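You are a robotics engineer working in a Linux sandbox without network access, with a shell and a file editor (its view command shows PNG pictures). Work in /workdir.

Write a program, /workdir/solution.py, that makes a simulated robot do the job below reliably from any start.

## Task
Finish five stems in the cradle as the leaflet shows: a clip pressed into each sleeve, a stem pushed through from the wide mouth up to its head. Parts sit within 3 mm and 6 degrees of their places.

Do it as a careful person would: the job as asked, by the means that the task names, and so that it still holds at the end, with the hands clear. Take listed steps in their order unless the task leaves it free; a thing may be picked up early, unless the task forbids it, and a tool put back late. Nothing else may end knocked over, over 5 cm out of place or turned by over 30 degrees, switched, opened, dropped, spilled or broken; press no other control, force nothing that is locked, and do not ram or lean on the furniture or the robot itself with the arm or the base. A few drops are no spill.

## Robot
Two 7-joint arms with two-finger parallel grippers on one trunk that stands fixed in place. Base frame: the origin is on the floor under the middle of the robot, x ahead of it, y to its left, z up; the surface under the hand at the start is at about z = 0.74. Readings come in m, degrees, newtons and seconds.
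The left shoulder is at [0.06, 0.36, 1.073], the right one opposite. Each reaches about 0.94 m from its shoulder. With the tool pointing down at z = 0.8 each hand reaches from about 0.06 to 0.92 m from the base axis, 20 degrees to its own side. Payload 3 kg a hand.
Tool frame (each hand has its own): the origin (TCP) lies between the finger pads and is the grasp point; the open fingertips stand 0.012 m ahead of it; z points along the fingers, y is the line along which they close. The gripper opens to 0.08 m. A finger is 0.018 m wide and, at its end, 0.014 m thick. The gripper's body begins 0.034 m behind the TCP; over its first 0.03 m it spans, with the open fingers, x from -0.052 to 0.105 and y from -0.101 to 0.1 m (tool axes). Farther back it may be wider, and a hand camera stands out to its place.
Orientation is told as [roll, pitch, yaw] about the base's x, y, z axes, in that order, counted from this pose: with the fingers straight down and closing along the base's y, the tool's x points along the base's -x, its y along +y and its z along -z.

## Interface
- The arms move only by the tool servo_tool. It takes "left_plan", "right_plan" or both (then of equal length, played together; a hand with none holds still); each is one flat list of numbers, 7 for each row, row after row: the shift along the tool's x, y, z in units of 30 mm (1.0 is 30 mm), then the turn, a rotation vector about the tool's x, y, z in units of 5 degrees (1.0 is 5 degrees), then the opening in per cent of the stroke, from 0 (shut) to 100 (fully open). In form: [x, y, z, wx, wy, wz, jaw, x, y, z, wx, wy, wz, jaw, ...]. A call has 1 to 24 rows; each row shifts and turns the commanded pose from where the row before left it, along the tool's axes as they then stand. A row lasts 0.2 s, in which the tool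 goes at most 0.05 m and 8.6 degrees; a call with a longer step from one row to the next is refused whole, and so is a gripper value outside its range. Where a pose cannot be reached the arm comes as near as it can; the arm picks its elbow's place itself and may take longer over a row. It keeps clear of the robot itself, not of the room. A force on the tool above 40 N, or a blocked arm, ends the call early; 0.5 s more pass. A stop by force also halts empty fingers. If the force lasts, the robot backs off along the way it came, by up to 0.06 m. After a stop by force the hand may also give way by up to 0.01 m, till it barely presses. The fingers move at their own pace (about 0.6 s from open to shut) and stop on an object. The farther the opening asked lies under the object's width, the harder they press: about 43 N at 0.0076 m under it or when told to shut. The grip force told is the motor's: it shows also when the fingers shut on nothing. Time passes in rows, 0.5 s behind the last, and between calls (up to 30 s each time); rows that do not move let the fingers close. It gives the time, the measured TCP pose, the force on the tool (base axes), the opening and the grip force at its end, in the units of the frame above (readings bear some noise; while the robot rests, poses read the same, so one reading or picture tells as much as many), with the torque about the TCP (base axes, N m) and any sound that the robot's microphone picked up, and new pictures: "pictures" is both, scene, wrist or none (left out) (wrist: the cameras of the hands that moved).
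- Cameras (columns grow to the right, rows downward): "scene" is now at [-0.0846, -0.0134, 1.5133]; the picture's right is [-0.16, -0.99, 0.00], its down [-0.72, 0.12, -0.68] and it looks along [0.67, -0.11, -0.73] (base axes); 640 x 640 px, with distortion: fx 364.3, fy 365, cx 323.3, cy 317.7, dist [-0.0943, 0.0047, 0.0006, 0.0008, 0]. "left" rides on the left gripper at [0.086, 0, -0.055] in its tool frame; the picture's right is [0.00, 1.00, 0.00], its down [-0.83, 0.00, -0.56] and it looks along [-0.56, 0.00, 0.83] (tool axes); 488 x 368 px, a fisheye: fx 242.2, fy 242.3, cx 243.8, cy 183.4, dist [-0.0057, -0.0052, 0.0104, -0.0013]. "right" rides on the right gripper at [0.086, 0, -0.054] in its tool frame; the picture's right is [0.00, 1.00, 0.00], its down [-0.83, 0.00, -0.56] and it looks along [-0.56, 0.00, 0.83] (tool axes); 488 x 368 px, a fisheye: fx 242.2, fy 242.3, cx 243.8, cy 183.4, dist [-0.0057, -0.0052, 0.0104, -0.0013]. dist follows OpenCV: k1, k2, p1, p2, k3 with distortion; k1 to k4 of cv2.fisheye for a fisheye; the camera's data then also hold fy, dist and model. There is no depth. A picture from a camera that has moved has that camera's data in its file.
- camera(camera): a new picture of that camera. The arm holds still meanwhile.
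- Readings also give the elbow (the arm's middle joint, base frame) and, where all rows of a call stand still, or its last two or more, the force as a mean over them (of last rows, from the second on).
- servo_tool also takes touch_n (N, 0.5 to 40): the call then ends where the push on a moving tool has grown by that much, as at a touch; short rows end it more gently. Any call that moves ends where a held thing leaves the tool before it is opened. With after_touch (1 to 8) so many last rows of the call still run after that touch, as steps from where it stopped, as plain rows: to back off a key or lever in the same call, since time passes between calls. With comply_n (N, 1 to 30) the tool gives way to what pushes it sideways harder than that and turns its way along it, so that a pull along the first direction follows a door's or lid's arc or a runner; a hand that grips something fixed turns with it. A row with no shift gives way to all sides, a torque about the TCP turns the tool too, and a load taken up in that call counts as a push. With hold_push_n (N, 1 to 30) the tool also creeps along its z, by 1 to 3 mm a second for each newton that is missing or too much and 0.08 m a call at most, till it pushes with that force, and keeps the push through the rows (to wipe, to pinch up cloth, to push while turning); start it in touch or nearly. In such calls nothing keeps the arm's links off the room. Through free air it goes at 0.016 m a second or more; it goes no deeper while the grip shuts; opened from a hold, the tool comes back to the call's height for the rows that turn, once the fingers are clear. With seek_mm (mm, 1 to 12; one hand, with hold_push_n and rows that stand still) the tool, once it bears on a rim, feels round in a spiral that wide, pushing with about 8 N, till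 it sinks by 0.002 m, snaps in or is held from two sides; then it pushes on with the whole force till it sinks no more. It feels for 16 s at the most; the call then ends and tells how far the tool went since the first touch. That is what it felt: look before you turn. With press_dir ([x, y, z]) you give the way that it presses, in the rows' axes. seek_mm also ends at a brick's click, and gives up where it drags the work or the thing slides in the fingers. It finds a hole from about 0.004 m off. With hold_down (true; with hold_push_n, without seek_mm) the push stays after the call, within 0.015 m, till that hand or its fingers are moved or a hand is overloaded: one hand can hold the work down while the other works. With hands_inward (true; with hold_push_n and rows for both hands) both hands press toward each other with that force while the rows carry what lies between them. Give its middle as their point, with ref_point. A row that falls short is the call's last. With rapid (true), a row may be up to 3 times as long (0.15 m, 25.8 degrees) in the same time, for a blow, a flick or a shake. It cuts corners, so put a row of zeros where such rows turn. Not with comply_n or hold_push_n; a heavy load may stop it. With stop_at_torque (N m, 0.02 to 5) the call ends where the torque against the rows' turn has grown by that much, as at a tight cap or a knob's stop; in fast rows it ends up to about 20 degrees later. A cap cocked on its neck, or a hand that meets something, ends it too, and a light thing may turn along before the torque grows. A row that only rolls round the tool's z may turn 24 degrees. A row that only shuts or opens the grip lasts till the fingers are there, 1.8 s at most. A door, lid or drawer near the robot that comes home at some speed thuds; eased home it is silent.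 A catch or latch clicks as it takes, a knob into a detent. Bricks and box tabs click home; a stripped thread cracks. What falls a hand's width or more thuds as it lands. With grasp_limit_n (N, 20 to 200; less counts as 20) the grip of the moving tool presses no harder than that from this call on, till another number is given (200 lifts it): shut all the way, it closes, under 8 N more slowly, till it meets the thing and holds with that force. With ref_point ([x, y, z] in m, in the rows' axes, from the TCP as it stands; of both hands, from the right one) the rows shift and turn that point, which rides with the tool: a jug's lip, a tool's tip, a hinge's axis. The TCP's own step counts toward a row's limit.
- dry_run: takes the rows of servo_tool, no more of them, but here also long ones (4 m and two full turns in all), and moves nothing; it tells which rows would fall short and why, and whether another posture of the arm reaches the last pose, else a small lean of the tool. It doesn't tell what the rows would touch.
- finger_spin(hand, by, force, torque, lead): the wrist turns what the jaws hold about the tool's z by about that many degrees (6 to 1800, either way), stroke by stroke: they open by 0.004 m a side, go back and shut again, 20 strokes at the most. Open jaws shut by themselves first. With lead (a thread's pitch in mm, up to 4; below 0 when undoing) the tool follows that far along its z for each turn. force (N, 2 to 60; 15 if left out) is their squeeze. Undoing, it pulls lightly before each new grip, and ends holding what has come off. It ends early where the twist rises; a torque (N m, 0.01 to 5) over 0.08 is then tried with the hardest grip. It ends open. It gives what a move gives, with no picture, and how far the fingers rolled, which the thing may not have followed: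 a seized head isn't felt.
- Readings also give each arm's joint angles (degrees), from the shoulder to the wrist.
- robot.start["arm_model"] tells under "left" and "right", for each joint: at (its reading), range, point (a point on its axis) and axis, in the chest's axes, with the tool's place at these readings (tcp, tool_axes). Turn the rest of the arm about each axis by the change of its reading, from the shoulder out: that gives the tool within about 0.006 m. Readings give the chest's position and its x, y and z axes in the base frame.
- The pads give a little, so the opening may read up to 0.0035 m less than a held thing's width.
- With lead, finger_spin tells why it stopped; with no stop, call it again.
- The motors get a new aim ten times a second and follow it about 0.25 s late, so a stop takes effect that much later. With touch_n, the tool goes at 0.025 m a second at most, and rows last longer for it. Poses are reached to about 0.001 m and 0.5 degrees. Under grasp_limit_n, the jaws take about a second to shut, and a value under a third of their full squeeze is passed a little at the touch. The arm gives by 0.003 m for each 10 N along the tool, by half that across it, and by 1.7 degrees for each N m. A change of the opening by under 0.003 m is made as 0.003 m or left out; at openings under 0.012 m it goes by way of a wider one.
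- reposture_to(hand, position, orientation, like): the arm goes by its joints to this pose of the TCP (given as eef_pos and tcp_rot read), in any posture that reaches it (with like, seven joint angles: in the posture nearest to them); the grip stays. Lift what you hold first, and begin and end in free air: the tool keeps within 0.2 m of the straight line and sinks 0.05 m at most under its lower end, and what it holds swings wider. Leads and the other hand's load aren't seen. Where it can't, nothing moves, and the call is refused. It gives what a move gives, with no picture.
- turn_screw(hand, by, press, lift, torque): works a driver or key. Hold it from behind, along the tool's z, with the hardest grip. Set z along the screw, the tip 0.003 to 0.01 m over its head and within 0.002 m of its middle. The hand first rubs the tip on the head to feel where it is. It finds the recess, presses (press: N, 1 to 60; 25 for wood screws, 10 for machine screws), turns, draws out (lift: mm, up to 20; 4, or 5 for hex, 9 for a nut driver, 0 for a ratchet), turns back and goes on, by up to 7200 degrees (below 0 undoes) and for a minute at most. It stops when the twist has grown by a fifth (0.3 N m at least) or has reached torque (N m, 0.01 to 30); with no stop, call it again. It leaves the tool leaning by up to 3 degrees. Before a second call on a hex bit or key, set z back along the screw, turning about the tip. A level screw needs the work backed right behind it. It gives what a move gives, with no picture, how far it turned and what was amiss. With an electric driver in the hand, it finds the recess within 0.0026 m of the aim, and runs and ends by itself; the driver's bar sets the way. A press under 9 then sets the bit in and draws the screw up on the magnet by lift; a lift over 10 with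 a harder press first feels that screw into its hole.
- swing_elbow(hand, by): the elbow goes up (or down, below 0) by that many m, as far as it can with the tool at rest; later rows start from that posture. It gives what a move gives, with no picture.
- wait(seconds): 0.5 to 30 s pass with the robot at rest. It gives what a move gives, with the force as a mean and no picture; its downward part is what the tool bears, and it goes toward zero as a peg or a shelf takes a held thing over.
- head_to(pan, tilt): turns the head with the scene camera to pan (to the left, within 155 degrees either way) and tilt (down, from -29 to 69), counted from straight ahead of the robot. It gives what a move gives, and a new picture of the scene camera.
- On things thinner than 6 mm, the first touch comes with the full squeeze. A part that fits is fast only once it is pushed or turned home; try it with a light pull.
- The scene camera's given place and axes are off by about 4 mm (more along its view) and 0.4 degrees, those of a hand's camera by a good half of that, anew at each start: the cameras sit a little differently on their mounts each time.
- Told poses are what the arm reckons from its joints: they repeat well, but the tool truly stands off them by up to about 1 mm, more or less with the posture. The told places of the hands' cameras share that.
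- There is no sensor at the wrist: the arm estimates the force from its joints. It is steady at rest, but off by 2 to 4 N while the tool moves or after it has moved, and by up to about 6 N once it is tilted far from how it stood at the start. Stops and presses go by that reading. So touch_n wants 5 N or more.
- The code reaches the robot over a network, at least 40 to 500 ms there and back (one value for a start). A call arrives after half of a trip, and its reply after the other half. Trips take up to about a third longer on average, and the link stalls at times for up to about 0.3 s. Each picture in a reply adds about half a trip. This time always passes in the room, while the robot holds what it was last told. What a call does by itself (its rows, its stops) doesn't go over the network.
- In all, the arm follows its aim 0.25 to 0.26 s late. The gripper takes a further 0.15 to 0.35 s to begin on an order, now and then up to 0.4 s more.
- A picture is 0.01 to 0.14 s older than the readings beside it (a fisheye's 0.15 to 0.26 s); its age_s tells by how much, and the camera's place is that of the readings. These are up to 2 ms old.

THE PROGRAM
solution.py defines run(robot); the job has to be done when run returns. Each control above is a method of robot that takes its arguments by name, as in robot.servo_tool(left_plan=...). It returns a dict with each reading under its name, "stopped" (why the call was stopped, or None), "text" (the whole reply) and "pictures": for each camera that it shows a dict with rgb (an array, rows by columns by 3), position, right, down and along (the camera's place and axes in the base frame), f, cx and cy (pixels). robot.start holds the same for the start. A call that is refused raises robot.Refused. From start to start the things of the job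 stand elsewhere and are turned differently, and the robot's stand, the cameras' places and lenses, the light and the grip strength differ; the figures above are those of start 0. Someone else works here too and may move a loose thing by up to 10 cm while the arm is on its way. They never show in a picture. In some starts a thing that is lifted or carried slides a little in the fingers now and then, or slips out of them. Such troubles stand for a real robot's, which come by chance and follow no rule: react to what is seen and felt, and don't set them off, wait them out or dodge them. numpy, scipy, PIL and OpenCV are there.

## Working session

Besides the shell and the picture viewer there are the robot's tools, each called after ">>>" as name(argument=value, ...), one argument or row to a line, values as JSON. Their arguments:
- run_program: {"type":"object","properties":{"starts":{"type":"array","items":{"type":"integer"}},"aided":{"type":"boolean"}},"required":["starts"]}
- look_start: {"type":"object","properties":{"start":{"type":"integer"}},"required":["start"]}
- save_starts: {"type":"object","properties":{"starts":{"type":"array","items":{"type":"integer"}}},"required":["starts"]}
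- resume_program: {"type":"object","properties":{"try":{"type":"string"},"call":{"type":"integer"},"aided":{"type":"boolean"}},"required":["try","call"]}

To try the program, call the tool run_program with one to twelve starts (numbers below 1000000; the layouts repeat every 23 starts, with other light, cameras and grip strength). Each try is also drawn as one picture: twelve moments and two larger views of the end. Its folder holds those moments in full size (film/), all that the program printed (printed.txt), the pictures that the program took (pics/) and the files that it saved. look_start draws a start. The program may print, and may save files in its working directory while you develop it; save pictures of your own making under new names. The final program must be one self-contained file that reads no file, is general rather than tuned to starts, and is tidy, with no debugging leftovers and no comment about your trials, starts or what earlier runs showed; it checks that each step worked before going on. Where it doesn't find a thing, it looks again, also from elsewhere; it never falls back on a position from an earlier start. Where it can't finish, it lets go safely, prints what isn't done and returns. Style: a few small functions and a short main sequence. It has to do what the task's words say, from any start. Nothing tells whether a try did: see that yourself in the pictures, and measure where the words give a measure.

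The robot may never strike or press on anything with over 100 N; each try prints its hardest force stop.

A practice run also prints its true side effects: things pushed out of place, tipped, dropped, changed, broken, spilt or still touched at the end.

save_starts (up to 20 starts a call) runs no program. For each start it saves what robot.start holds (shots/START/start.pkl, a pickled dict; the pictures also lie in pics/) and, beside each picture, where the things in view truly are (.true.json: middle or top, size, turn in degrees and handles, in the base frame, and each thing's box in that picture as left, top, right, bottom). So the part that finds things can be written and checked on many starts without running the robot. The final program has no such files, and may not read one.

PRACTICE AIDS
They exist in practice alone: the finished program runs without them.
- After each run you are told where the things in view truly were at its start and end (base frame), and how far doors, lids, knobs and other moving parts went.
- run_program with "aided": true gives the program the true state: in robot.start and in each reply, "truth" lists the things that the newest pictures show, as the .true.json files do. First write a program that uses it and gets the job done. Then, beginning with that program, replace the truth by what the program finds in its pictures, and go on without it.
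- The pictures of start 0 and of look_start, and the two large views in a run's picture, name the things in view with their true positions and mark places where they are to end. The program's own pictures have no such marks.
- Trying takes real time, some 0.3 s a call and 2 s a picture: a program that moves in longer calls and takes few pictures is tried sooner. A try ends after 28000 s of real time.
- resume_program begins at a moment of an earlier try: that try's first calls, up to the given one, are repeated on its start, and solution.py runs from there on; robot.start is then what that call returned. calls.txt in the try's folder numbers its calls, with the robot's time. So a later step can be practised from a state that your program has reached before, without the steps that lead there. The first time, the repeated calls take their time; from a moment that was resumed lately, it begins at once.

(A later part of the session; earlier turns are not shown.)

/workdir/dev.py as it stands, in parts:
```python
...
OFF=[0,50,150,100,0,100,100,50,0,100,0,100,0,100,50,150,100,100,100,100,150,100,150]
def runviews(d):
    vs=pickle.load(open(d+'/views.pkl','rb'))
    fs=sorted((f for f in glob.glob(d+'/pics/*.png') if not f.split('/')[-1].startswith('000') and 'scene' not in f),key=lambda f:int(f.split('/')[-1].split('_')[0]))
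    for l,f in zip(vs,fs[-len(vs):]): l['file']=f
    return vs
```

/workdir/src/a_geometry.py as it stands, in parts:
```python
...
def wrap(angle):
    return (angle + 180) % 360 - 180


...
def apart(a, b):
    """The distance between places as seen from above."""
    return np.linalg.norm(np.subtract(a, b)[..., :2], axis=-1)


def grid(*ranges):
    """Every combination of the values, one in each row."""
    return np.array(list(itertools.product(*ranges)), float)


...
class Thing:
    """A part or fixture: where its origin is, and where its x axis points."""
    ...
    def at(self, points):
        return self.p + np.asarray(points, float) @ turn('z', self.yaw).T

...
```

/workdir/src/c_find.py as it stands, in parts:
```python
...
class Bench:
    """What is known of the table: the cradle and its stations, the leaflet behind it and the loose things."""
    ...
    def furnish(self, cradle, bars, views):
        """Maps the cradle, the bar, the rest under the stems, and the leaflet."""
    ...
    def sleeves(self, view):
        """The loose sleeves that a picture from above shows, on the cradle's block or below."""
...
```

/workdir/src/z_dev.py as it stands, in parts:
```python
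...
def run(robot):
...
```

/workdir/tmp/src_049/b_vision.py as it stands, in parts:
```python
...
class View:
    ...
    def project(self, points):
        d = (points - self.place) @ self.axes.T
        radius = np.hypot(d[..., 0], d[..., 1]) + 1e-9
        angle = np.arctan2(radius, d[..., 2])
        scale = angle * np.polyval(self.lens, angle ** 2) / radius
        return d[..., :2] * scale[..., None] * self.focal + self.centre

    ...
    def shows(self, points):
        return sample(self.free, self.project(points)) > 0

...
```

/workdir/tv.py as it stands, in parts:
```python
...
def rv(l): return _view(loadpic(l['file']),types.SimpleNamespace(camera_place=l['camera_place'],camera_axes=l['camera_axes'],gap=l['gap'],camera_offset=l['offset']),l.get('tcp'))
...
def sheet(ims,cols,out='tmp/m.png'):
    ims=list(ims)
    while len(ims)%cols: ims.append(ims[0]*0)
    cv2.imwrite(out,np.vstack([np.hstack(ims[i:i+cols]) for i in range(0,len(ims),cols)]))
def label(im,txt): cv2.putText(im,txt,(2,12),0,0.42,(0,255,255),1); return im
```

```bash
cd /workdir; cat src/z_dev.py tmp/x_chaos.py tmp/f.sh build.sh crop.py t74.py tv.py t64.py t65.py; ls runs | tail -30
```

```text
# ================================================================ DEV ONLY
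import pickle, time, base64, zlib
np.set_printoptions(precision=1, suppress=True, linewidth=170)
DEV = dict(calls=0, truth=[], log=[], views=[], notes=[])
def note(*a):
    DEV['notes'].append(f"[{DEV['calls']}] " + ' '.join(map(str, a)))
def say(*a):
    note(*a); print(DEV['notes'][-1])
class Proxy:
    def __init__(self, robot):
        self.r = robot; self.start = robot.start; self.Refused = robot.Refused
    def __getattr__(self, name):
        f = getattr(self.r, name)
        def call(**k):
            reply = f(**k); DEV['calls'] += 1
            if name == 'camera':
                DEV['truth'] = reply.get('truth') or []
                DEV['views'].append(dict(call=DEV['calls'], hand=k['camera'], truth=DEV['truth'], tag=DEV.get('tag')))
            else:
                h = k.get('hand') or ('left' if 'left_plan' in k else 'right')
                heard = [l for l in reply['text'].split('\n') if 'heard' in l or 'reach' in l]
                note(h[0], len(k.get(h + '_plan', [])) // 7, np.array(reply[h + '_eef_pos']) * 1000, np.array(reply[h + '_tcp_rot']), 'F', np.array(reply[h + '_contact_force']),
                     'gap %.1f' % (reply[h + '_finger_gap'] * 1000), 'J', np.array(reply[h + '_joint angles']).round().astype(int), {a: b for a, b in k.items() if 'plan' not in a} or '', reply['stopped'] or '', heard or '')
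            return reply
        return call
TRUE_NAME = dict(slee='bare sleeve', clip='roller clip', stem='bare stem')
def true_of(part):
    ts = [t for t in DEV['truth'] if t['name'] == TRUE_NAME[part.kind[:4]]]
    if not ts: return None
    mid = part.at([101.5, 0, 0]) if part.kind == 'stem' else part.p
    t = min(ts, key=lambda t: apart(np.array(t['centre']) * 1000, mid))
    return Thing(part.kind, np.array(t['centre']) * 1000, t['yaw'], t)
def versus(part):
    t = true_of(part)
    if t is None: return f'{part.kind} {part.p} {part.yaw:.0f} s{part.score:.2f} no truth'
    return f'{part.kind} {part.p} {part.yaw:.0f} s{part.score:.2f} err {part.p - t.p} {wrap(part.yaw - t.yaw):.0f} t{t.score["tilt"]}'
_look = Hand.look
def _logged_look(self):
    v = _look(self); DEV['views'][-1].update(gap=self.gap, tcp=self.p, offset=np.zeros(3), camera_place=self.camera_place.copy(), camera_axes=self.camera_axes); return v
Hand.look = _logged_look
def dump():
    open('notes.txt', 'w').write('\n'.join(DEV['notes'])); pickle.dump(DEV['views'], open('views.pkl', 'wb'))
def traced(name, describe, loud=False, tag=None):
    f = globals()[name]
    def g(*a, **k):
        if tag: DEV['tag'] = tag(*a)
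        t0 = time.time()
        try: r = f(*a, **k)
        except Mishap: note('## MISHAP in', name); raise
        (say if loud else note)('##', name, describe(r, *a), f'{time.time() - t0:.0f}s')
        if tag: DEV['tag'] = None
        return r
    globals()[name] = g
traced('inspect', lambda r, rig, part, *a: versus(r[0]) + ' ' + r[1].name if r[0] else f'GONE {part.kind} {part.p} {part.score:.2f}', tag=lambda rig, part, *a: part.kind[:4])
traced('plan', lambda m, rig, part, goals, *a: f'{m.cost:.1f} {m.hand.name} {m.grasp.angles} o{m.grasp.opening:.0f} -> {"GOAL" if m.goal in goals else m.goal.kind} {m.goal.p} {m.goal.yaw:.0f}')
traced('take', lambda r, rig, m: f'{r} gap {m.hand.gap:.1f}')
traced('in_hand', lambda r, view, m: versus(r) + f' shift {m.goal.local(r.p - view.tcp + m.end[0])}')
traced('seat_sleeve', lambda r, rig, ss: str([s.seat.p[1].round(1) for s in ss[:1]]) +  ' '.join(f'{versus(s.sleeve)} true {true_of(s.sleeve) and true_of(s.sleeve).p}' for s in ss if s.sleeve))
traced('press_clip', lambda r, rig, ss: ' '.join(f'snap {s.seat.p}' for s in ss if s.clip))
traced('insert_stem', lambda *a: 'done')
traced('recover', lambda *a: '')
traced('check_sleeves', lambda r, rig: str([s.sleeve and s.seat.local(s.sleeve.p)[:2].round(1).tolist() for s in rig.bench.stations]))
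STEPS.update(sleeve=seat_sleeve, clip=press_clip, stem=insert_stem)
def tr(name, near):
    ts = [t for t in DEV['truth'] if t['name'] == name]
    if not ts: return 'none'
    t = min(ts, key=lambda t: np.linalg.norm(np.array(t.get('pivot', t['centre'])) * 1000 - near))
    return f"{np.array(t['pivot']) * 1000} bend {t['now']} ax {t['axis']}" if 'pivot' in t else f"{np.array(t['centre']) * 1000} y{t['yaw']} t{t['tilt']} z{t['foot_top_z']}"
def allstems():
    return ' | '.join(f"{(np.array(t['centre'])*1000).round().astype(int)} y{t['yaw']:.0f} t{t['tilt']}" for t in sorted([t for t in DEV['truth'] if t['name'] == 'bare stem'], key=lambda t: -t['centre'][1]))
traced('choose_stem', lambda r, rig, *a: f"n{len(rig.bench.loose('stem'))} " + (f"mid {r[0].at([101.5, 0, 0])} {r[0].yaw:.1f} s{r[0].score:.2f} level {r[1]}" if r[0] else 'NONE') + f" true {allstems()}", tag=lambda *a: 'stem')
traced('fetch_stem', lambda m, rig, sl: f"{m.cost:.1f} {m.end[1]} short {-stem_in(sl).local(m.goal.p)[0]:.0f}")
traced('set_aside', lambda r, *a: f'{r}')
traced('roll_stem', lambda *a: '', loud=True)
traced('set_upright', lambda *a: '', loud=True)
traced('comb_tip', lambda *a: '', loud=True)
traced('put_back', lambda *a: '')
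traced('swing_stem', lambda r, *a: f'{r}')
traced('thread', lambda r, rig, m, sl, *a: f'head {stem_in(sl).local(m.carried(HEAD))}')
traced('push_on', lambda r, m, sl, *a: f'head {stem_in(sl).local(m.carried(HEAD))}')
traced('steady', lambda r, rig, sl: f'{rig.left.p} {rig.left.angles}')
traced('feed', lambda r, hand, sl, to, *a: f'{r} {sl.local(hand.p - to)}')

traced('enter', lambda r, *a: f'{r}')
traced('sight_tip', lambda r, *a: f"{r[0]} {r[1]} felt {a[1].carried(HINGE)} head {a[1].carried(HEAD)} true {tr('white tip', r[0])} | {tr('bare stem', r[0] - [0, 101, 0])} | {tr('bare sleeve', a[2].p)} bend {wrap(bearing(r[1] - r[0]) - 90):.0f}", tag=lambda *a: 'held')
traced('sight_head', lambda r, rig, sl, *a: f"short {r[1]:.1f} flat {r[2]} mid {r[0].at([101.5, 0, 0])} {r[0].yaw:.1f} s{r[0].score:.2f} true {tr('bare stem', r[0].at([101.5, 0, 0]))} sleeve {tr('bare sleeve', sl.p)}", tag=lambda *a: 'head')
def checkpoint(rig):
    B = rig.bench; tup = lambda t: t and (t.kind, t.p, float(t.yaw), float(t.score))
    st = dict(hands=[{k: v for k, v in h.__dict__.items() if k != 'robot'} for h in rig.hands], cradle=tup(B.cradle),
              things=list(map(tup, B.things)), stations=[(tup(s.seat), tup(s.sleeve), s.clip, s.stem) for s in B.stations], leaflet=B.leaflet, fixed=B.fixed, in_the_way=B.in_the_way, calls=DEV['calls'])
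    open(f"cp_{DEV['calls']}.txt", 'w').write(base64.b64encode(zlib.compress(pickle.dumps(st), 9)).decode())
def restore(robot, text):
    st = pickle.loads(zlib.decompress(base64.b64decode(text))); rig = Rig.__new__(Rig); rig.hands = []
    for d in st['hands']:
        h = Hand.__new__(Hand); h.snaps = 0; h.swivel = 0; h.__dict__.update(d); h.camera_place = h.camera_place + h.__dict__.pop('camera_offset', 0); h.robot = robot; rig.hands.append(h)
    rig.left, rig.right = rig.hands; rig.bench = B = Bench(); B.cradle = Thing(*st['cradle']); DEV['calls'] = st['calls']
    B.things = [Thing(*t) for t in st['things']]
    if 'stations' in st: B.stations = [Station(Thing(*a), b and Thing(*b), c, d) for a, b, c, d in st['stations']]
    else:
        sl = sorted([Thing(*t) for t in st['seated'] if t[0] == 'sleeve'], key=lambda t: -t.p[0])
        B.stations = [Station(Thing('sleeve', B.cradle.at([x, 0, 35.5]), B.cradle.yaw + 90), replace(s, p=s.p + 0.5 * UP), True) for x, s in zip((90, 45, 0, -45, -90), sl)]
    B.leaflet, B.fixed, B.in_the_way = st['leaflet'], st['fixed'], st['in_the_way']
    return rig

_missing = missing
def missing(bench):
    if 'rig' in DEV and not any(h.holds() for h in DEV['rig'].hands) and DEV.get('cp') != DEV['calls']: checkpoint(DEV['rig']); DEV['cp'] = DEV['calls']
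    return _missing(bench)
_Rig_init = Rig.__init__
def _init(self, robot):
    if 'CP' in globals() and robot.start['t'] > 1:
        self.__dict__.update(restore(robot, CP).__dict__); self.survey = lambda: None
        for k in self.hands: k.read(robot.start); k.sync()
    else: _Rig_init(self, robot)
    DEV['rig'] = self
Rig.__init__ = _init
_run = run
def run(robot):
    t0 = time.time()
    try: _run(Proxy(robot))
    finally:
        if DEV.get('final', True) and 'rig' in DEV:
            try:
                DEV['rig'].look_down(DEV['rig'].bench.cradle.at([0, 30, 0]), [220, 250]); DEV['rig'].park(DEV['rig'].left); DEV['rig'].park(DEV['rig'].right)
                for n in ('bare sleeve', 'roller clip', 'bare stem'):
                    note('## END', n, ' | '.join(f"{(np.array(t['centre'])*1000).round().astype(int)} y{t['yaw']:.0f} t{t['tilt']}" for t in sorted([t for t in DEV['truth'] if t['name'] == n], key=lambda t: -t['centre'][0])))
            except Exception as e: note('## END failed', e)
        say('## real', int(time.time() - t0)); dump()
_press = Hand.press
def _logged_press(self, n):
    p0 = self.p; r = _press(self, n); note('## press', r, p0); return r
Hand.press = _logged_press
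traced('drag', lambda r, rig, m: '')
_furnish = Bench.furnish
def _logged_furnish(self, cradle, bars, views):
    note('## bar', [(b.p, round(b.yaw), round(b.score, 2)) for b in bars], tr('clip bar', cradle.p)); _furnish(self, cradle, bars, views)
Bench.furnish = _logged_furnish
CHAOS = dict(p=0.4, n=7, rng=np.random.default_rng())
_carry = Rig.carry
def _chaos_carry(self, hand, p, angles):
    rng = CHAOS['rng']
    if CHAOS['n'] > 0 and apart(hand.p, p) > 60 and rng.random() < CHAOS['p'] * (1.4 if hand.gap < 13 else 0.8):
        CHAOS['n'] -= 1; orig = hand.rows; gap = hand.gap
        def rows(way, step, swing):
            r = orig(way, step, swing)[:24]; k = int(rng.integers(1, max(len(r) - 1, 2))); r = r[:k + 4]
            for x in r[k:]: x[6] = 100
            return r
        hand.rows = rows; self.travel(hand, p, angles); del hand.rows
        hand.jaw = 80; hand.sync(); note('## CHAOS drop', round(gap), hand.p); raise Mishap
    return _carry(self, hand, p, angles)
Rig.carry = _chaos_carry
_missing2 = missing
def missing(bench):
    return {k: v for k, v in _missing2(bench).items() if k != 'stem'}
def assemble_cap(): pass
f () 
{ 
    awk -v a=$2 -v b=$3 '{n=substr($1,2)+0; if(n>=a&&n<=b)print}' runs/$1/notes.txt | sed 's/J \[[^]]*\]//' | cut -c1-200
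}
g () 
{ 
    grep "##" runs/$1/notes.txt | awk -v a=$2 -v b=$3 '{n=substr($1,2)+0; if(n>=a&&n<=b)print}' | cut -c1-170
}
#!/bin/bash
# build.sh [dev files...]
cd /workdir; cat src/a_geometry.py src/b_vision.py src/c_find.py src/d_arms.py src/e_plan.py src/f_job.py $(ls src/g_*.py src/h_*.py src/i_*.py 2>/dev/null) "$@" > solution.py; python -c "import solution" && wc -l solution.py
from tv import *
import sys
# crop.py name half  run:call[:x,y] ...
name,half=sys.argv[1],float(sys.argv[2]); ims=[]
for a in sys.argv[3:]:
    run,call,*xy=a.split(':'); ls=[l for l in runviews('runs/'+run) if l['call']<=int(call)]; l=ls[-1]; v=rv(l)
    ts=[t for t in l['truth'] if name in t['name']]; ref=np.r_[eval(xy[0]),0] if xy else v.place
    if ts:
        t=min(ts,key=lambda t:apart(np.array(t['centre'])*1000,ref)); p=np.array(t['centre'])*1000
    if not ts or xy and apart(p,ref)>30: t=dict(yaw=90,tilt='?'); p=np.r_[ref[:2],776]
    ims.append(label(patch(v,Thing('t',p,t['yaw']),p[2]+4,half=half,res=half/140),f"{run[4:]}:{l['call']} t{t['tilt']} {p.round().astype(int)}"))
sheet(ims,min(5,len(ims)))
from tv import *
from multiprocessing import Pool
import sys
def job(run):
    s=int(run.split('start')[1]); ls=runviews(run); c=Thing('cradle',np.array([770,-66.4+OFF[s%23],740.]),0)
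    B=Bench(); B.furnish(c,[],[rv(l) for l in ls[:8]]); out=[]; n=0
    for l in ls[:70]:
        v=rv(l)
        if apart(v.place,c.p)>220 or v.gap<70: continue
        n+=1
        ts=[np.array(t['centre'])*1000 for t in l['truth'] if t['name']=='bare sleeve']
        for st in B.stations: st.sleeve=st.seat if any(np.linalg.norm(t-st.seat.p)<5 for t in ts) else None
        for f in B.dark_parts(v):
            if f.kind=='clip' and f.p[2]>760: out.append(f"{l['call']} {c.local(f.p).round().astype(int)} {f.score:.2f}")
    return run,n,out
with Pool(2) as P:
    for r,n,o in P.map(job,sorted(glob.glob('runs/04[89]*'))): print(r[5:],n,len(o),o[:6])
ls=runviews('runs/049_start18'); c=Thing('cradle',np.array([770,33.6,740.]),0); B=Bench(); B.furnish(c,[],[rv(l) for l in ls[:8]])
for st in B.stations: st.sleeve=st.seat
print(B.dark_parts(rv(ls[-1])))
from dev import *
import time,types
exec(''.join(open(f).read() for f in ['src/a_geometry.py','src/b_vision.py']+(['src/c_find.py'] if os.path.exists('src/c_find.py') else [])))
np.set_printoptions(precision=1,suppress=True,linewidth=170)
OFFS=pickle.load(open('tmp/offs.pkl','rb'))
_st={}
def fakehand(s,name,gap,off=None):
    if s not in _st: _st[s]=pickle.load(open(f'shots/{s}/start.pkl','rb'))
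    st=_st[s]; p=np.array(st[name+'_eef_pos'])*1000; R=turn('xyz',st[name+'_tcp_rot'])@FINGERS_DOWN
    cp,ca=camera_pose(st['pictures'][name])
    return types.SimpleNamespace(camera_place=R.T@(cp-p),camera_axes=ca@R,gap=gap,camera_offset=OFFS[s,name] if off is None else off)
def _view(pic,h,tcp=None):
    place,axes=camera_pose(pic)
    if tcp is None: tcp=place-axes.T@h.camera_axes@h.camera_place
    h.camera_place=h.camera_place+h.camera_offset
    return View(pic,h,tcp)
def mk(s,l,off=None): return _view(l['pic'],fakehand(s,l['hand'],l['gap'],off))
def truth(l,name): return [Thing(name,np.array(t['centre'])*1000,t['yaw']) for t in l['truth'] if t['name']==name]
def rv(l): return _view(loadpic(l['file']),types.SimpleNamespace(camera_place=l['camera_place'],camera_axes=l['camera_axes'],gap=l['gap'],camera_offset=l['offset']),l.get('tcp'))
def patch(v,t,z,half=11,res=0.1,gamma=0.55):
    u=np.arange(-half,half,res); pl=t.at(level(-u,-u,0)); pl[...,2]=z
    im=cv2.remap(v.picture['rgb'],v.project(pl).astype(np.float32),None,cv2.INTER_CUBIC)[...,::-1]
    return (255*(im/255.)**gamma).astype(np.uint8).copy()
def sheet(ims,cols,out='tmp/m.png'):
    ims=list(ims)
    while len(ims)%cols: ims.append(ims[0]*0)
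    cv2.imwrite(out,np.vstack([np.hstack(ims[i:i+cols]) for i in range(0,len(ims),cols)]))
def label(im,txt): cv2.putText(im,txt,(2,12),0,0.42,(0,255,255),1); return im
from tv import *
import sys
ls=runviews('runs/'+sys.argv[1]); name=sys.argv[2]
for l in ls:
    if int(sys.argv[3])<=l['call']<=int(sys.argv[4]):
        print(l['call'],' | '.join(f"{(np.array(t['centre'])*1000).round().astype(int)} y{t['yaw']:.0f} t{t['tilt']}" for t in l['truth'] if name in t['name']))
import glob,re,sys
for run in sorted(glob.glob('runs/0[3-9]*_start*')):
    if run[5:8]<(sys.argv[1] if len(sys.argv)>1 else '030'): continue
    try: L=open(run+'/notes.txt').read().split('\n[')
    except: continue
    out=[]; gap={}; 
    for l in L:
        m=re.match(r'\[?(\d+)\] ([lr]) \d+ \[([^\]]*)\].*?gap ([\d.]+)',l,re.S)
        if not m: continue
        if 'left the tool' in l or 'thud' in l or 'pop' in l: out.append(f"{m[1]}:{m[2]} {gap.get(m[2])}->{m[4]} at {' '.join(m[3].split())}"+(' thud' if 'thud' in l else '')+(' pop' if 'pop' in l else ''))
        gap[m[2]]=m[4]
    n=sum('## take True' in l for l in L)
    print(run[5:],'takes',n,' | '.join(out))
044_start15
044_start4
044_start7
045_start2
046_start2
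047_start2
048_start1
048_start15
048_start3
048_start5
049_start11
049_start12
049_start13
049_start16
049_start17
049_start18
049_start8
049_start9
050_start0
050_start13
050_start14
050_start19
050_start21
050_start6
051_start11
051_start12
051_start13
051_start18
051_start20
051_start22
```

```bash
cd /workdir; . tmp/f.sh; cat dev.py | head -60; g 051_start20 150 2000 | head -90
```

```text
import pickle,glob,json,numpy as np,cv2,os
def rundir(s): return f'runs/018_start{s}' if s<12 else f'runs/019_start{s}'
def loadpic(f):
    c=json.load(open(f.replace('.png','.json'))); c['rgb']=cv2.imread(f)[...,::-1].copy(); return c
def survey(s):
    log=pickle.load(open(rundir(s)+'/log.pkl','rb'))
    fs=sorted(f for f in glob.glob(rundir(s)+'/pics/*.png') if not f.split('/')[-1].startswith('000'))
    for l,f in zip(log,fs): l['file']=f; l['pic']=loadpic(f)
    return log
def things(s):
    out={}
    for l in pickle.load(open(rundir(s)+'/log.pkl','rb')):
        for t in l['truth']:
            if 'centre' in t and 'yaw' in t: out[(t['name'],)+tuple(np.round(t['centre'],2) if t['name']!='roller clip' else t['centre'])]=t
    return list(out.values())
OFF=[0,50,150,100,0,100,100,50,0,100,0,100,0,100,50,150,100,100,100,100,150,100,150]
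def runviews(d):
    vs=pickle.load(open(d+'/views.pkl','rb'))
    fs=sorted((f for f in glob.glob(d+'/pics/*.png') if not f.split('/')[-1].startswith('000') and 'scene' not in f),key=lambda f:int(f.split('/')[-1].split('_')[0]))
    for l,f in zip(vs,fs[-len(vs):]): l['file']=f
    return vs
[153] ## check_sleeves [[0.2, -0.1], [0.0, -0.2], [0.6, -0.1], None, [0.3, -0.3]] 22s
[153] ## recover  26s
[156] ## inspect sleeve [722.9 166.2 755.9] 15 s0.67 err [-0.1  2.2 -0.1] -0 t0 left 5s
[156] ## plan 1.5 left [-90.  15.  -0.] o80 -> sleeve [570.  304.8 747.9] 0 0s
[163] ## take True gap 67.6 15s
[171] ## inspect sleeve [570.1 304.2 747.9] -0 s0.71 err [ 0.1  1.2 -0.1] -0 t0 left 5s
[171] ## plan 0.5 left [90. 25.  0.] o80 -> GOAL [725.1  84.8 775.5] 90 0s
[177] ## take True gap 67.6 16s
[181] ## in_hand sleeve [727.1  84.9 804.3] 90 s0.63 err [ 0.1  0.9 -0.7] 0 t0 shift [ 0. -1.  0.] 0s
[190] ## seat_sleeve [np.float64(84.8)]sleeve [725.2  84.6 775.5] 91 s0.61 err [ 0.2  1.6 -0.5] 1 t0 true [725.  83. 776.] 94s
[194] ## inspect clip [582.7 -32.1 742.5] -46 s0.69 err [0.7 0.9 0.5] 0 t0 left 9s
[194] ## plan 0.1 left [90. 20.  0.] o19 -> GOAL [860.3  86.8 785.5] 90 0s
[202] ## take True gap 10.4 20s
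[203] ## CHAOS drop 10 [772.8  49.6 816.5]
[203] ## MISHAP in press_clip
[221] ## check_sleeves [[0.3, -0.1], [0.1, 0.0], [0.5, 0.1], [-0.3, -0.3], [-0.0, -0.2]] 28s
[221] ## recover  34s
[225] ## inspect clip [809.4 168.  750.5] -162 s0.62 err [0.4 1.  0.5] 2 t0 left 8s
[225] ## plan 0.8 left [90.  0.  0.] o19 -> clip [590.  -15.2 742.5] 60 1s
[230] ## take True gap 10.4 11s
[242] ## inspect clip [590.8 -15.1 742.5] 61 s0.62 err [0.8 0.9 0.5] 0 t0 left 7s
[242] ## plan 0.1 left [90. 20.  0.] o19 -> GOAL [860.2  87.  785.5] 90 0s
[247] ## take True gap 10.4 11s
[248] ## CHAOS drop 10 [859.1  86.8 816.8]
[248] ## MISHAP in press_clip
[266] ## check_sleeves [[0.1, -0.1], [-0.2, -0.2], [0.5, -0.1], [-0.3, -0.4], [-0.2, -0.5]] 31s
[266] ## recover  36s
[270] ## inspect clip [561.4 -95.4 742.5] 59 s0.66 err [0.4 0.6 0.5] 0 t0 left 9s
[270] ## plan 0.1 left [90. 20.  0.] o19 -> GOAL [860.2  86.8 785.5] 90 0s
[281] ## take True gap 10.4 22s
[282] ## CHAOS drop 10 [830.6  68.9 816.4]
[282] ## MISHAP in press_clip
[300] ## check_sleeves [[0.1, -0.2], [0.0, -0.3], [0.6, 0.1], [-0.3, -0.2], [0.0, -0.1]] 34s
[300] ## recover  40s
[304] ## inspect clip [729.9   7.5 742.5] 77 s0.65 err [0.9 1.5 0.5] 1 t0 left 11s
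[304] ## plan 0.1 left [-180.   20.    0.] o15 -> clip [590.  -15.2 742.5] 0 1s
[309] ## take True gap 6.4 12s
[310] ## CHAOS drop 6 [646.8  -5.9 815.5]
[310] ## MISHAP in press_clip
[328] ## check_sleeves [[0.1, 0.1], [0.0, -0.1], [0.6, 0.1], [-0.3, -0.0], [-0.2, -0.0]] 27s
[328] ## recover  32s
[332] ## inspect clip [680.9   0.4 742.5] 49 s0.68 err [0.9 1.4 0.5] 0 t0 left 8s
[332] ## plan 0.1 left [-180.   20.    0.] o15 -> clip [590.  -15.2 742.5] 0 1s
[337] ## take True gap 6.4 10s
[347] ## inspect clip [590.3 -15.3 742.5] 0 s0.71 err [1.3 0.7 0.5] 0 t0 left 6s
[347] ## plan 0.1 right [90. 20.  0.] o19 -> GOAL [770.   87.3 785.5] 90 0s
[352] ## inspect clip [589.7 -16.6 742.5] -0 s0.69 err [ 0.7 -0.6  0.5] -0 t0 right 12s
[352] ## plan 0.1 right [90. 20.  0.] o19 -> GOAL [770.   87.3 785.5] 90 0s
[358] ## take True gap 10.4 10s
[359] ## CHAOS drop 10 [693.3  42.5 816.6]
[359] ## MISHAP in press_clip
[377] ## check_sleeves [[-1.3, 0.5], [-1.4, 0.4], [-1.1, 0.6], [-1.7, 0.1], [-1.4, -0.0]] 23s
[377] ## recover  27s
[381] ## inspect clip [653.2  21.9 742.5] 31 s0.73 err [ 0.2 -0.1  0.5] 0 t0 right 7s
[381] ## plan 1.8 left [-112.5   25.     0. ] o21 -> clip [590.  -15.2 742.5] 0 1s
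[386] ## inspect clip [653.7  23.4 742.5] 32 s0.67 err [0.7 1.4 0.5] 1 t0 left 14s
[386] ## plan 2.0 left [ 0. 10.  0.] o19 -> clip [590.  -15.2 742.5] 0 1s
[394] ## take True gap 6.4 12s
[406] ## inspect clip [589.4 -18.1 742.5] 0 s0.75 err [0.4 1.9 0.5] 0 t0 left 8s
[406] ## plan 0.1 right [90. 20.  0.] o19 -> GOAL [769.5  85.6 785.5] 90 0s
[411] ## inspect clip [588.7 -19.5 742.5] 0 s0.68 err [-0.3  0.5  0.5] 0 t0 right 13s
[411] ## plan 0.1 right [90. 20.  0.] o19 -> GOAL [769.5  85.6 785.5] 90 0s
[418] ## take True gap 10.4 9s
[421] ## in_hand clip [766.5  85.8 801.2] 90 s0.84 err [-0.5 -0.2 -0.8] 0 t0 shift [ 0.  -0.4 -0. ] 0s
[431] ## press True [771.1  85.5 799.9]
[433] ## press_clip snap [770.1  84.8 775.5] 95s
[438] ## inspect clip [877.3 334.7 742.5] -43 s0.75 err [0.3 1.7 0.5] 0 t0 left 10s
[438] ## plan 1.5 left [-90.  30.   0.] o19 -> GOAL [680.1  85.2 785.5] 90 0s
[445] ## take True gap 10.4 8s
[448] ## in_hand clip [689.9  85.3 801.6] 90 s0.83 err [-0.1  1.3 -0.4] -0 t1 shift [ 0.  -0.2  0. ] 0s
[454] ## press True [679.4  86.6 801.3]
[456] ## press_clip snap [680.1  84.8 775.5] 37s
[460] ## inspect clip [744.6  37.2 742.5] -177 s0.50 err [0.6 1.2 0.5] 1 t0 left 7s
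[460] ## plan 3.0 left [90.  0.  0.] o19 -> clip [590.  -15.2 742.5] 60 1s
[465] ## take True gap 10.4 6s
[475] ## inspect clip [589.7 -15.5 742.5] 59 s0.62 err [0.7 1.5 0.5] -0 t0 left 6s
[475] ## plan 0.1 left [90. 20.  0.] o19 -> GOAL [859.6  85.3 785.5] 90 0s
[481] ## take True gap 10.4 9s
[484] ## in_hand clip [857.1  85.  801.4] 90 s0.64 err [1.1 1.  0.4] 0 t0 shift [-0.  -0.6  0. ] 0s
[490] ## press True [861.9  86.2 800.1]
[492] ## press_clip snap [860.1  84.8 775.5] 59s
[496] ## inspect clip [784.9  67.2 765.5] -179 s0.51 err [ 0.9  0.2 -0.5] 13 t0 left 8s
[496] ## plan inf left [-180.    0.    0.] o15 -> clip [784.9  67.2 765.5] -179 0s
[500] ## inspect clip [612.4 252.3 742.5] -95 s0.72 err [0.4 1.3 0.5] 1 t0 left 9s
[500] ## plan 3.1 left [90. 20.  0.] o19 -> GOAL [814.8  85.3 785.5] 90 0s
[509] ## take True gap 10.4 15s
[513] ## in_hand clip [810.5  85.2 800.8] 90 s0.69 err [ 0.5  1.2 -1.2] 0 t0 shift [ 0.   0.4 -0. ] 0s
[523] ## press True [817.3  86.3 800.3]
[525] ## press_clip snap [815.1  84.8 775.5] 66s
[533] ## inspect clip on its side [692.   68.9 766.8] 90 s0.38 err [ 12.  -17.1 -17.2] 0 t0 left 13s
```

```bash
cd /workdir; python crop.py sleeve 70 051_start11:220:585,230 051_start13:95:620,260 051_start13:200:620,260 051_start22:225 051_start12:220:702,-54 051_start12:230:728,59 051_start22:460:726,139; python t64.py 051_start22 sleeve 221 232; python t64.py 051_start12 sleeve 215 240
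```

```text
221 [860  83 776] y90 t0 | [680  83 776] y90 t0 | [743 297 748] y172 t0 | [815  84 776] y90 t0 | [726 303 765] y158 t0
224 [860  83 776] y90 t0 | [680  83 776] y90 t0 | [743 297 748] y172 t0 | [815  84 776] y90 t0 | [726 303 765] y158 t0
227 [860  83 776] y90 t0 | [680  83 776] y90 t0 | [743 297 748] y172 t0 | [815  84 776] y90 t0 | [726 303 765] y158 t0
230 [860  83 776] y90 t0 | [680  83 776] y90 t0 | [743 297 748] y172 t0 | [815  84 776] y90 t0 | [726 303 765] y158 t0
217 [728  59 780] y-157 t0 | [771 -67 776] y90 t0 | [702 -54 777] y88 t120 | [860 -66 776] y90 t0 | [726 -67 776] y90 t1
220 [728  59 780] y-157 t0 | [771 -67 776] y90 t0 | [702 -54 777] y88 t120 | [860 -66 776] y90 t0 | [726 -67 776] y90 t1
223 [728  59 780] y-157 t0 | [771 -67 776] y90 t0 | [702 -54 777] y88 t120 | [860 -66 776] y90 t0 | [726 -67 776] y90 t1
226 [728  59 780] y-157 t0 | [771 -67 776] y90 t0 | [702 -54 777] y88 t120 | [860 -66 776] y90 t0 | [726 -67 776] y90 t1
229 [728  59 780] y-157 t0 | [771 -67 776] y90 t0 | [702 -54 777] y88 t120 | [860 -66 776] y90 t0 | [726 -67 776] y90 t1
232 [728  59 780] y-157 t0 | [771 -67 776] y90 t0 | [702 -54 777] y88 t120 | [860 -66 776] y90 t0 | [726 -67 776] y90 t1
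235 [728  59 780] y-157 t0 | [771 -67 776] y90 t0 | [702 -54 777] y88 t120 | [860 -66 776] y90 t0 | [726 -67 776] y90 t1
239 [728  59 780] y-157 t0 | [771 -67 776] y90 t0 | [702 -54 777] y88 t120 | [860 -66 776] y90 t0 | [726 -67 776] y90 t1
```

View /workdir/tmp/m.png

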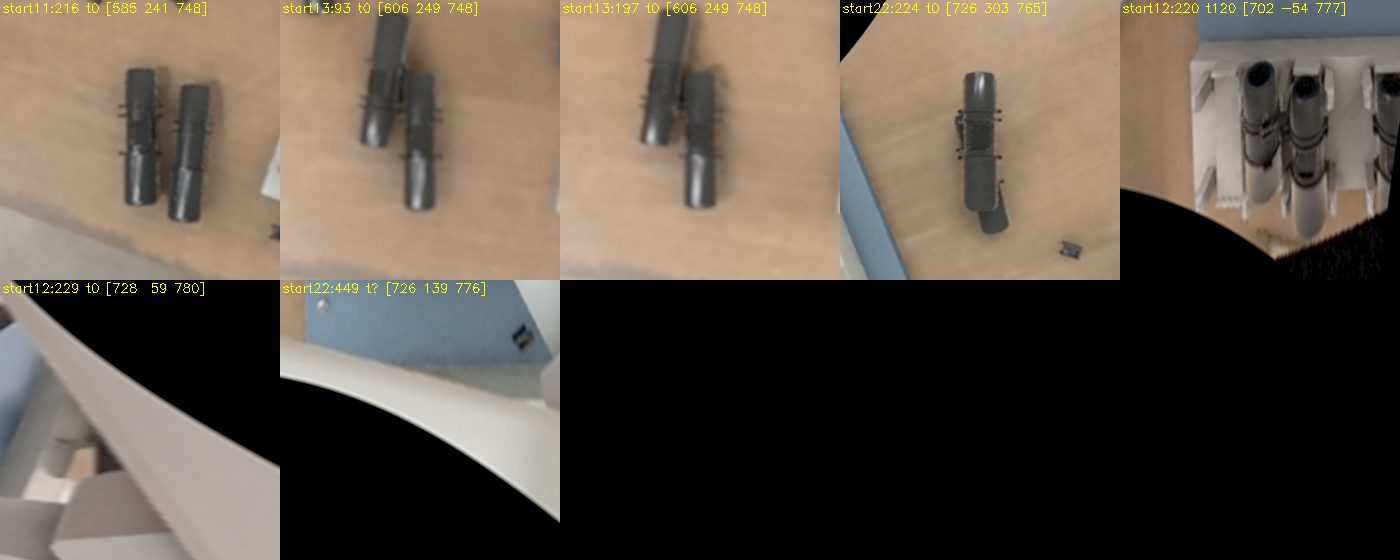

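```bash
cd /workdir; . tmp/f.sh; g 051_start20 525 2000 | head -40; echo; g 051_start22 440 2000 | head -30; python t65.py 030
```

```text
[525] ## press_clip snap [815.1  84.8 775.5] 66s
[533] ## inspect clip on its side [692.   68.9 766.8] 90 s0.38 err [ 12.  -17.1 -17.2] 0 t0 left 13s
[533] ## plan inf left [-180.    0.    0.] o12 -> clip on its side [692.   68.9 766.8] 90 1s
[540] ## inspect GONE clip [751.2 -50.  754.5] 0.24 13s
[548] ## inspect clip face down [785.   67.9 765.5] -10 s0.60 err [ 1.   0.9 -0.5] -178 t0 left 12s
[548] ## plan inf left [-180.    0.    0.] o15 -> clip face down [785.   67.9 765.5] -10 0s
[556] ## inspect clip on its side [737.5  69.9 766.8] 88 s0.33 err [-32.5 -16.1 -17.2] -2 t0 left 14s
[556] ## plan inf left [-180.    0.    0.] o12 -> clip on its side [737.5  69.9 766.8] 88 1s
[564] ## inspect clip [785.1  67.3 765.5] 1 s0.49 err [ 1.1  0.3 -0.5] -167 t0 left 11s
[564] ## plan inf left [-180.    0.    0.] o15 -> clip [785.1  67.3 765.5] 1 0s
[568] ## inspect clip on its side [692.   69.1 766.8] 90 s0.48 err [ 12.  -16.9 -17.2] 0 t0 left 7s
[568] ## plan inf left [-180.    0.    0.] o12 -> clip on its side [692.   69.1 766.8] 90 1s
[575] ## inspect GONE clip on its side [737.5  69.9 766.8] 0.33 11s
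[583] ## inspect clip face down [784.9  69.1 765.5] 90 s0.49 err [ 0.9  2.1 -0.5] -78 t0 left 12s
[583] ## plan inf left [-180.    0.    0.] o15 -> clip face down [784.9  69.1 765.5] 90 0s
[587] ## inspect clip [692.6  68.1 765.5] 92 s0.30 err [ 12.6 -17.9 -18.5] 2 t0 left 9s
[587] ## plan inf left [-180.    0.    0.] o15 -> clip [692.6  68.1 765.5] 92 1s
[620] ## inspect GONE clip [835.9  42.8 742.5] 0.24 14s
[632] ## inspect clip [784.9  67.9 765.5] 173 s0.56 err [ 0.9  0.9 -0.5] 5 t0 left 17s
[632] ## plan inf left [-180.    0.    0.] o15 -> clip [784.9  67.9 765.5] 173 0s
[639] ## inspect GONE clip [755.1 -53.9 754.5] 0.24 10s
[646] ## inspect GONE clip [696.5 104.1 765.5] 0.23 11s
[653] ## inspect GONE clip [738.   69.6 765.5] 0.27 11s
[665] ## inspect clip [785.4  68.  765.5] 2 s0.49 err [ 1.4  1.  -0.5] -166 t0 left 20s
[665] ## plan inf left [-180.    0.    0.] o15 -> clip [785.4  68.  765.5] 2 0s
[672] ## inspect GONE clip [694.2  68.2 765.5] 0.25 11s
[683] ## inspect GONE clip [738.2  68.2 765.5] 0.23 18s
[687] ## inspect clip [784.8  67.2 765.5] -179 s0.56 err [ 0.8  0.2 -0.5] 13 t0 left 7s
[687] ## plan inf left [-180.    0.    0.] o15 -> clip [784.8  67.2 765.5] -179 0s
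[720] ## inspect GONE clip [738.   68.9 765.5] 0.28 15s
[728] ## inspect clip face down [692.   69.1 765.5] 91 s0.32 err [ 12.  -16.9 -18.5] 1 t0 left 14s
[728] ## plan inf left [-180.    0.    0.] o15 -> clip face down [692.   69.1 765.5] 91 1s
[732] ## inspect clip [784.6  67.5 765.5] -1 s0.53 err [ 0.6  0.5 -0.5] -169 t0 left 8s
[732] ## plan inf left [-180.    0.    0.] o15 -> clip [784.6  67.5 765.5] -1 0s
[743] ## inspect GONE clip face down [692.   69.1 765.5] 0.32 20s
[751] ## inspect clip on its side [737.7  69.5 766.8] 76 s0.33 err [-32.3 -16.5 -17.2] -14 t0 left 13s
[751] ## plan inf left [-180.    0.    0.] o12 -> clip on its side [737.7  69.5 766.8] 76 1s
[755] ## inspect clip [784.9  67.5 765.5] 178 s0.50 err [ 0.9  0.5 -0.5] 10 t0 left 7s
[755] ## plan inf left [-180.    0.    0.] o15 -> clip [784.9  67.5 765.5] 178 0s
[766] ## inspect GONE clip on its side [737.7  69.5 766.8] 0.33 21s

[449] ## inspect sleeve on its left [732.2 349.6 747.9] 166 s0.65 err [-0.8  0.6 -1.1] 0 t42 left 8s
[449] ## plan 0.0 left [90. 45.  0.] o80 -> sleeve [732.2 349.6 747.9] 166 0s
[454] ## take True gap 67.8 8s
[462] ## inspect sleeve [726.5 352.3 747.9] 166 s0.71 err [-0.5  0.3 -0.1] 0 t0 left 4s
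[462] ## plan 0.5 left [90. 25.  0.] o80 -> GOAL [724.5  83.4 775.5] 90 0s
[467] ## take True gap 67.8 7s
[468] ## CHAOS drop 68 [724.2 242.2 816.5]
[468] ## MISHAP in seat_sleeve
[483] ## check_sleeves [[-0.4, 0.1], [0.8, -0.1], [0.3, 0.2], None, [0.1, 0.1]] 16s
[483] ## recover  19s
[486] ## inspect sleeve [725.4 335.7 747.9] 161 s0.72 err [-0.6  0.7 -0.1] 0 t0 left 4s
[486] ## plan 0.5 left [90. 25.  0.] o80 -> GOAL [724.5  83.4 775.5] 90 0s
[492] ## take True gap 67.8 8s
[493] ## CHAOS drop 68 [720.6  83.3 817.2]
[493] ## MISHAP in seat_sleeve
[508] ## check_sleeves [[-0.4, -0.1], [0.6, -0.5], [0.3, -0.4], None, [-0.0, -0.3]] 16s
[508] ## recover  19s
[514] ## inspect GONE sleeve [715.4 141.8 755.9] 0.47 8s
[520] ## inspect GONE sleeve [726.7 138.2 755.9] 0.55 8s
[526] ## inspect GONE sleeve [725.7 138.2 755.9] 0.54 8s
[532] ## inspect GONE sleeve [725.8 138.2 755.9] 0.53 7s
[538] ## inspect GONE sleeve [726.  138.3 755.9] 0.54 8s
[544] ## inspect GONE sleeve [725.9 138.4 755.9] 0.53 9s
[550] ## inspect GONE sleeve [725.9 138.2 755.9] 0.53 8s
[556] ## inspect GONE sleeve [725.9 138.4 755.9] 0.54 9s
[562] ## inspect GONE sleeve [725.7 138.3 755.9] 0.54 9s
[594] ## inspect GONE sleeve [731.7 134.  755.9] 0.49 11s
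[600] ## inspect GONE sleeve [724.8 138.7 755.9] 0.51 9s
[606] ## inspect GONE sleeve [725.2 138.5 755.9] 0.53 8s
[612] ## inspect GONE sleeve [725.2 138.6 755.9] 0.53 9s
030_start0 takes 15 
030_start14 takes 18 
030_start2 takes 6 
030_start6 takes 15 
031_start14 takes 1 
032_start14 takes 2 
033_start14 takes 1 
034_start14 takes 1 
035_start14 takes 4 
036_start14 takes 9 
037_start14 takes 3 
038_start14 takes 0 
039_start14 takes 9 
040_start14 takes 0 
041_start10 takes 20 
041_start2 takes 4 
041_start4 takes 6 
041_start7 takes 6 
042_start10 takes 25 412:l 4.0->0.0 at 799.6 123. 816.5
042_start2 takes 25 
043_start2 takes 0 
044_start15 takes 13 365:l 6.5->0.0 at 636.3 -13.1 816.3
044_start4 takes 25 
044_start7 takes 22 284:l 0.0->0.0 at 640.5 39.3 781.7
045_start2 takes 0 
046_start2 takes 0 
047_start2 takes 0 
048_start1 takes 25 145:l 18.5->7.0 at 652.9 185.9 815.8
048_start15 takes 26 238:l 10.1->0.0 at 768.7 49.6 816.2 | 390:l 10.1->0.0 at 634.5 33.3 816.3
048_start3 takes 20 233:l 10.4->10.4 at 727.1 34.8 799.8 pop
048_start5 takes 26 223:l 10.4->10.4 at 768.5 35.7 800.3 pop
049_start11 takes 23 373:l 10.5->10.5 at 725.7 34.5 800.7 pop
049_start12 takes 29 166:l 67.8->45.8 at 704.6 195.9 818.1 | 208:r 67.8->0.0 at 676.5 1.5 817.5
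049_start13 takes 11 836:l 0.0->0.0 at 516.3 35.9 776.4 thud
049_start16 takes 20 
049_start17 takes 24 
049_start18 takes 29 42:l 21.6->13.9 at 865.6 413.4 782.3 | 1573:l 10.3->0.0 at 695.1 104. 817.2
049_start8 takes 22 328:l 20.9->0.0 at 633.5 -77.9 753.3
049_start9 takes 25 
050_start0 takes 12 
050_start13 takes 12 
050_start14 takes 5 
050_start19 takes 12 
050_start21 takes 10 
050_start6 takes 12 
051_start11 takes 8 
051_start12 takes 8 
051_start13 takes 5 
051_start18 takes 28 407:l 10.3->0.0 at 800.8 118.3 815.8 | 517:l 10.3->0.0 at 634.5 241. 767.8 | 639:l 10.3->4.4 at 588. 234. 815.7
051_start20 takes 21 
051_start22 takes 16 
```

```bash
cd /workdir; cat > t75.py <<'E'
from tv import *
from multiprocessing import Pool
import sys
def seat_of(B,t): return next((st for st in B.stations if np.linalg.norm(t.p-st.seat.p)<5),None)
def job(run):
    s=int(run.split('start')[1]); ls=runviews(run); c=Thing('cradle',np.array([770,-66.4+OFF[s%23],740.]),0)
    B=Bench(); B.furnish(c,[],[rv(l) for l in ls[:8]]); miss=[]; false=[]; n=0; seen=set(); t0=time.time(); nv=0
    for l in ls[:150]:
        if l['gap']<70 or l['tag'] in ('stem','held','head'): continue
        ts=[(Thing('s',np.array(t['centre'])*1000,t['yaw']),t['tilt']) for t in l['truth'] if t['name']=='bare sleeve']
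        key=(tuple(np.round(l['tcp']/15)),tuple(sorted(tuple(np.round(t.p/4)) for t,_ in ts)))
        if key in seen or (l['tag']=='clip' and l['call']%4): continue
        seen.add(key); v=rv(l); nv+=1
        for st in B.stations: st.sleeve=st.seat if any(seat_of(B,t) is st and abs(wrap(t.yaw-90))<5 and k<8 for t,k in ts) else None
        F=B.sleeves(v); px=lambda t:v.project(t.p)
        same=lambda f,t:np.linalg.norm(px(f)-px(t))<2500/np.linalg.norm(t.p-v.place) and abs(wrap(2*(f.yaw-t.yaw)))<24
        for t,k in ts:
            if seat_of(B,t) and seat_of(B,t).sleeve: continue
            if apart(t.p,v.place)<0.7*(v.place[2]-t.p[2]) and v.shows(t.at(grid((-40,0,40),(-20,20),[0]))).all():
                n+=1
                if not any(same(f,t) for f in F): miss.append(f"{l['call']}:{t.p.round().astype(int)}t{k}")
        for f in F:
            if not any(same(f,t) for t,_ in ts): false.append(f"{l['call']}:{f.p.round().astype(int)}y{f.yaw:.0f}s{f.score:.2f}")
    return run,nv,n,miss,false,(time.time()-t0)/nv
if __name__=='__main__':
  with Pool(2) as P:
    for r,nv,n,m,f,dt in P.imap(job,sorted(sum([glob.glob('runs/'+a) for a in sys.argv[1:]],[]))): print(r[5:],nv,n,f'{dt:.2f}s','MISS',len(m),*m[:5],'FALSE',len(f),*f[:5],flush=True)
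E
time python t75.py '051*' '049_start1[28]'
```

```text
049_start12 44 30 0.39s MISS 0 FALSE 5 7:[ 664 -252  748]y70s0.46 666:[726 -66 776]y90s0.71 666:[816 -67 776]y90s0.68 666:[770 -67 776]y90s0.65 666:[681 -67 776]y90s0.60
049_start18 37 23 0.38s MISS 0 FALSE 5 373:[726  33 776]y90s0.63 373:[680  33 776]y90s0.58 373:[815  34 776]y90s0.68 373:[770  33 776]y90s0.65 373:[860  34 776]y90s0.66
051_start11 55 29 0.35s MISS 8 213:[585 241 748]t0 213:[586 215 749]t138 216:[585 241 748]t0 216:[586 215 749]t138 243:[585 241 748]t0 FALSE 1 276:[741 -11 756]y-1s0.47
051_start12 65 35 0.33s MISS 17 103:[728  59 780]t0 202:[702 -54 777]t120 208:[702 -54 777]t120 211:[702 -54 777]t120 214:[702 -54 777]t120 FALSE 2 7:[ 664 -252  748]y69s0.46 205:[700 -54 776]y-79s0.59
051_start13 50 43 0.37s MISS 25 24:[729 238 748]t0 64:[606 249 748]t0 90:[606 249 748]t0 90:[634 272 750]t23 93:[606 249 748]t0 FALSE 0
051_start18 74 47 0.36s MISS 0 FALSE 0
051_start20 87 17 0.29s MISS 0 FALSE 0
051_start22 107 80 0.30s MISS 37 21:[709 422 748]t0 47:[726 303 765]t0 215:[743 297 748]t0 218:[743 297 748]t0 218:[726 303 765]t0 FALSE 4 499:[710 141 756]y52s0.62 502:[715 142 756]y61s0.47 585:[715 134 756]y65s0.57 662:[738 132 756]y-82s0.66
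real	1m41.642s
user	3m4.990s
sys	0m1.590s
```

```bash
cd /workdir; cat > raw.py <<'E'
from tv import *
import sys
ims=[]
for a in sys.argv[1:]:
    run,call=a.split(':'); l=[l for l in runviews('runs/'+run) if l['call']<=int(call)][-1]
    ims.append(label(cv2.imread(l['file']),f"{run[4:]}:{l['call']}"))
sheet(ims,min(3,len(ims)))
E
python raw.py 051_start22:511 051_start22:662 051_start12:103 051_start12:208 051_start13:24 051_start22:21; python t64.py 051_start22 sleeve 511 511;  python t64.py 051_start22 sleeve 662 662; python t64.py 051_start13 sleeve 24 24; python t64.py 051_start22 sleeve 21 21
```

```text
511 [860  83 776] y90 t0 | [680  83 776] y90 t0 | [770  83 776] y90 t0 | [815  84 776] y90 t0 | [726 139 771] y79 t68
662 [860  83 776] y90 t0 | [680  83 776] y90 t0 | [770  83 776] y90 t0 | [815  84 776] y90 t0 | [726 139 771] y79 t68
24 [606 250 748] y10 t0 | [729 238 748] y-99 t0 | [695 317 748] y-165 t0 | [840 340 748] y110 t0 | [578 333 748] y138 t0
21 [616 360 748] y116 t0 | [709 422 748] y66 t0 | [743 297 748] y172 t0 | [902 451 748] y30 t0 | [696 353 748] y174 t0
```

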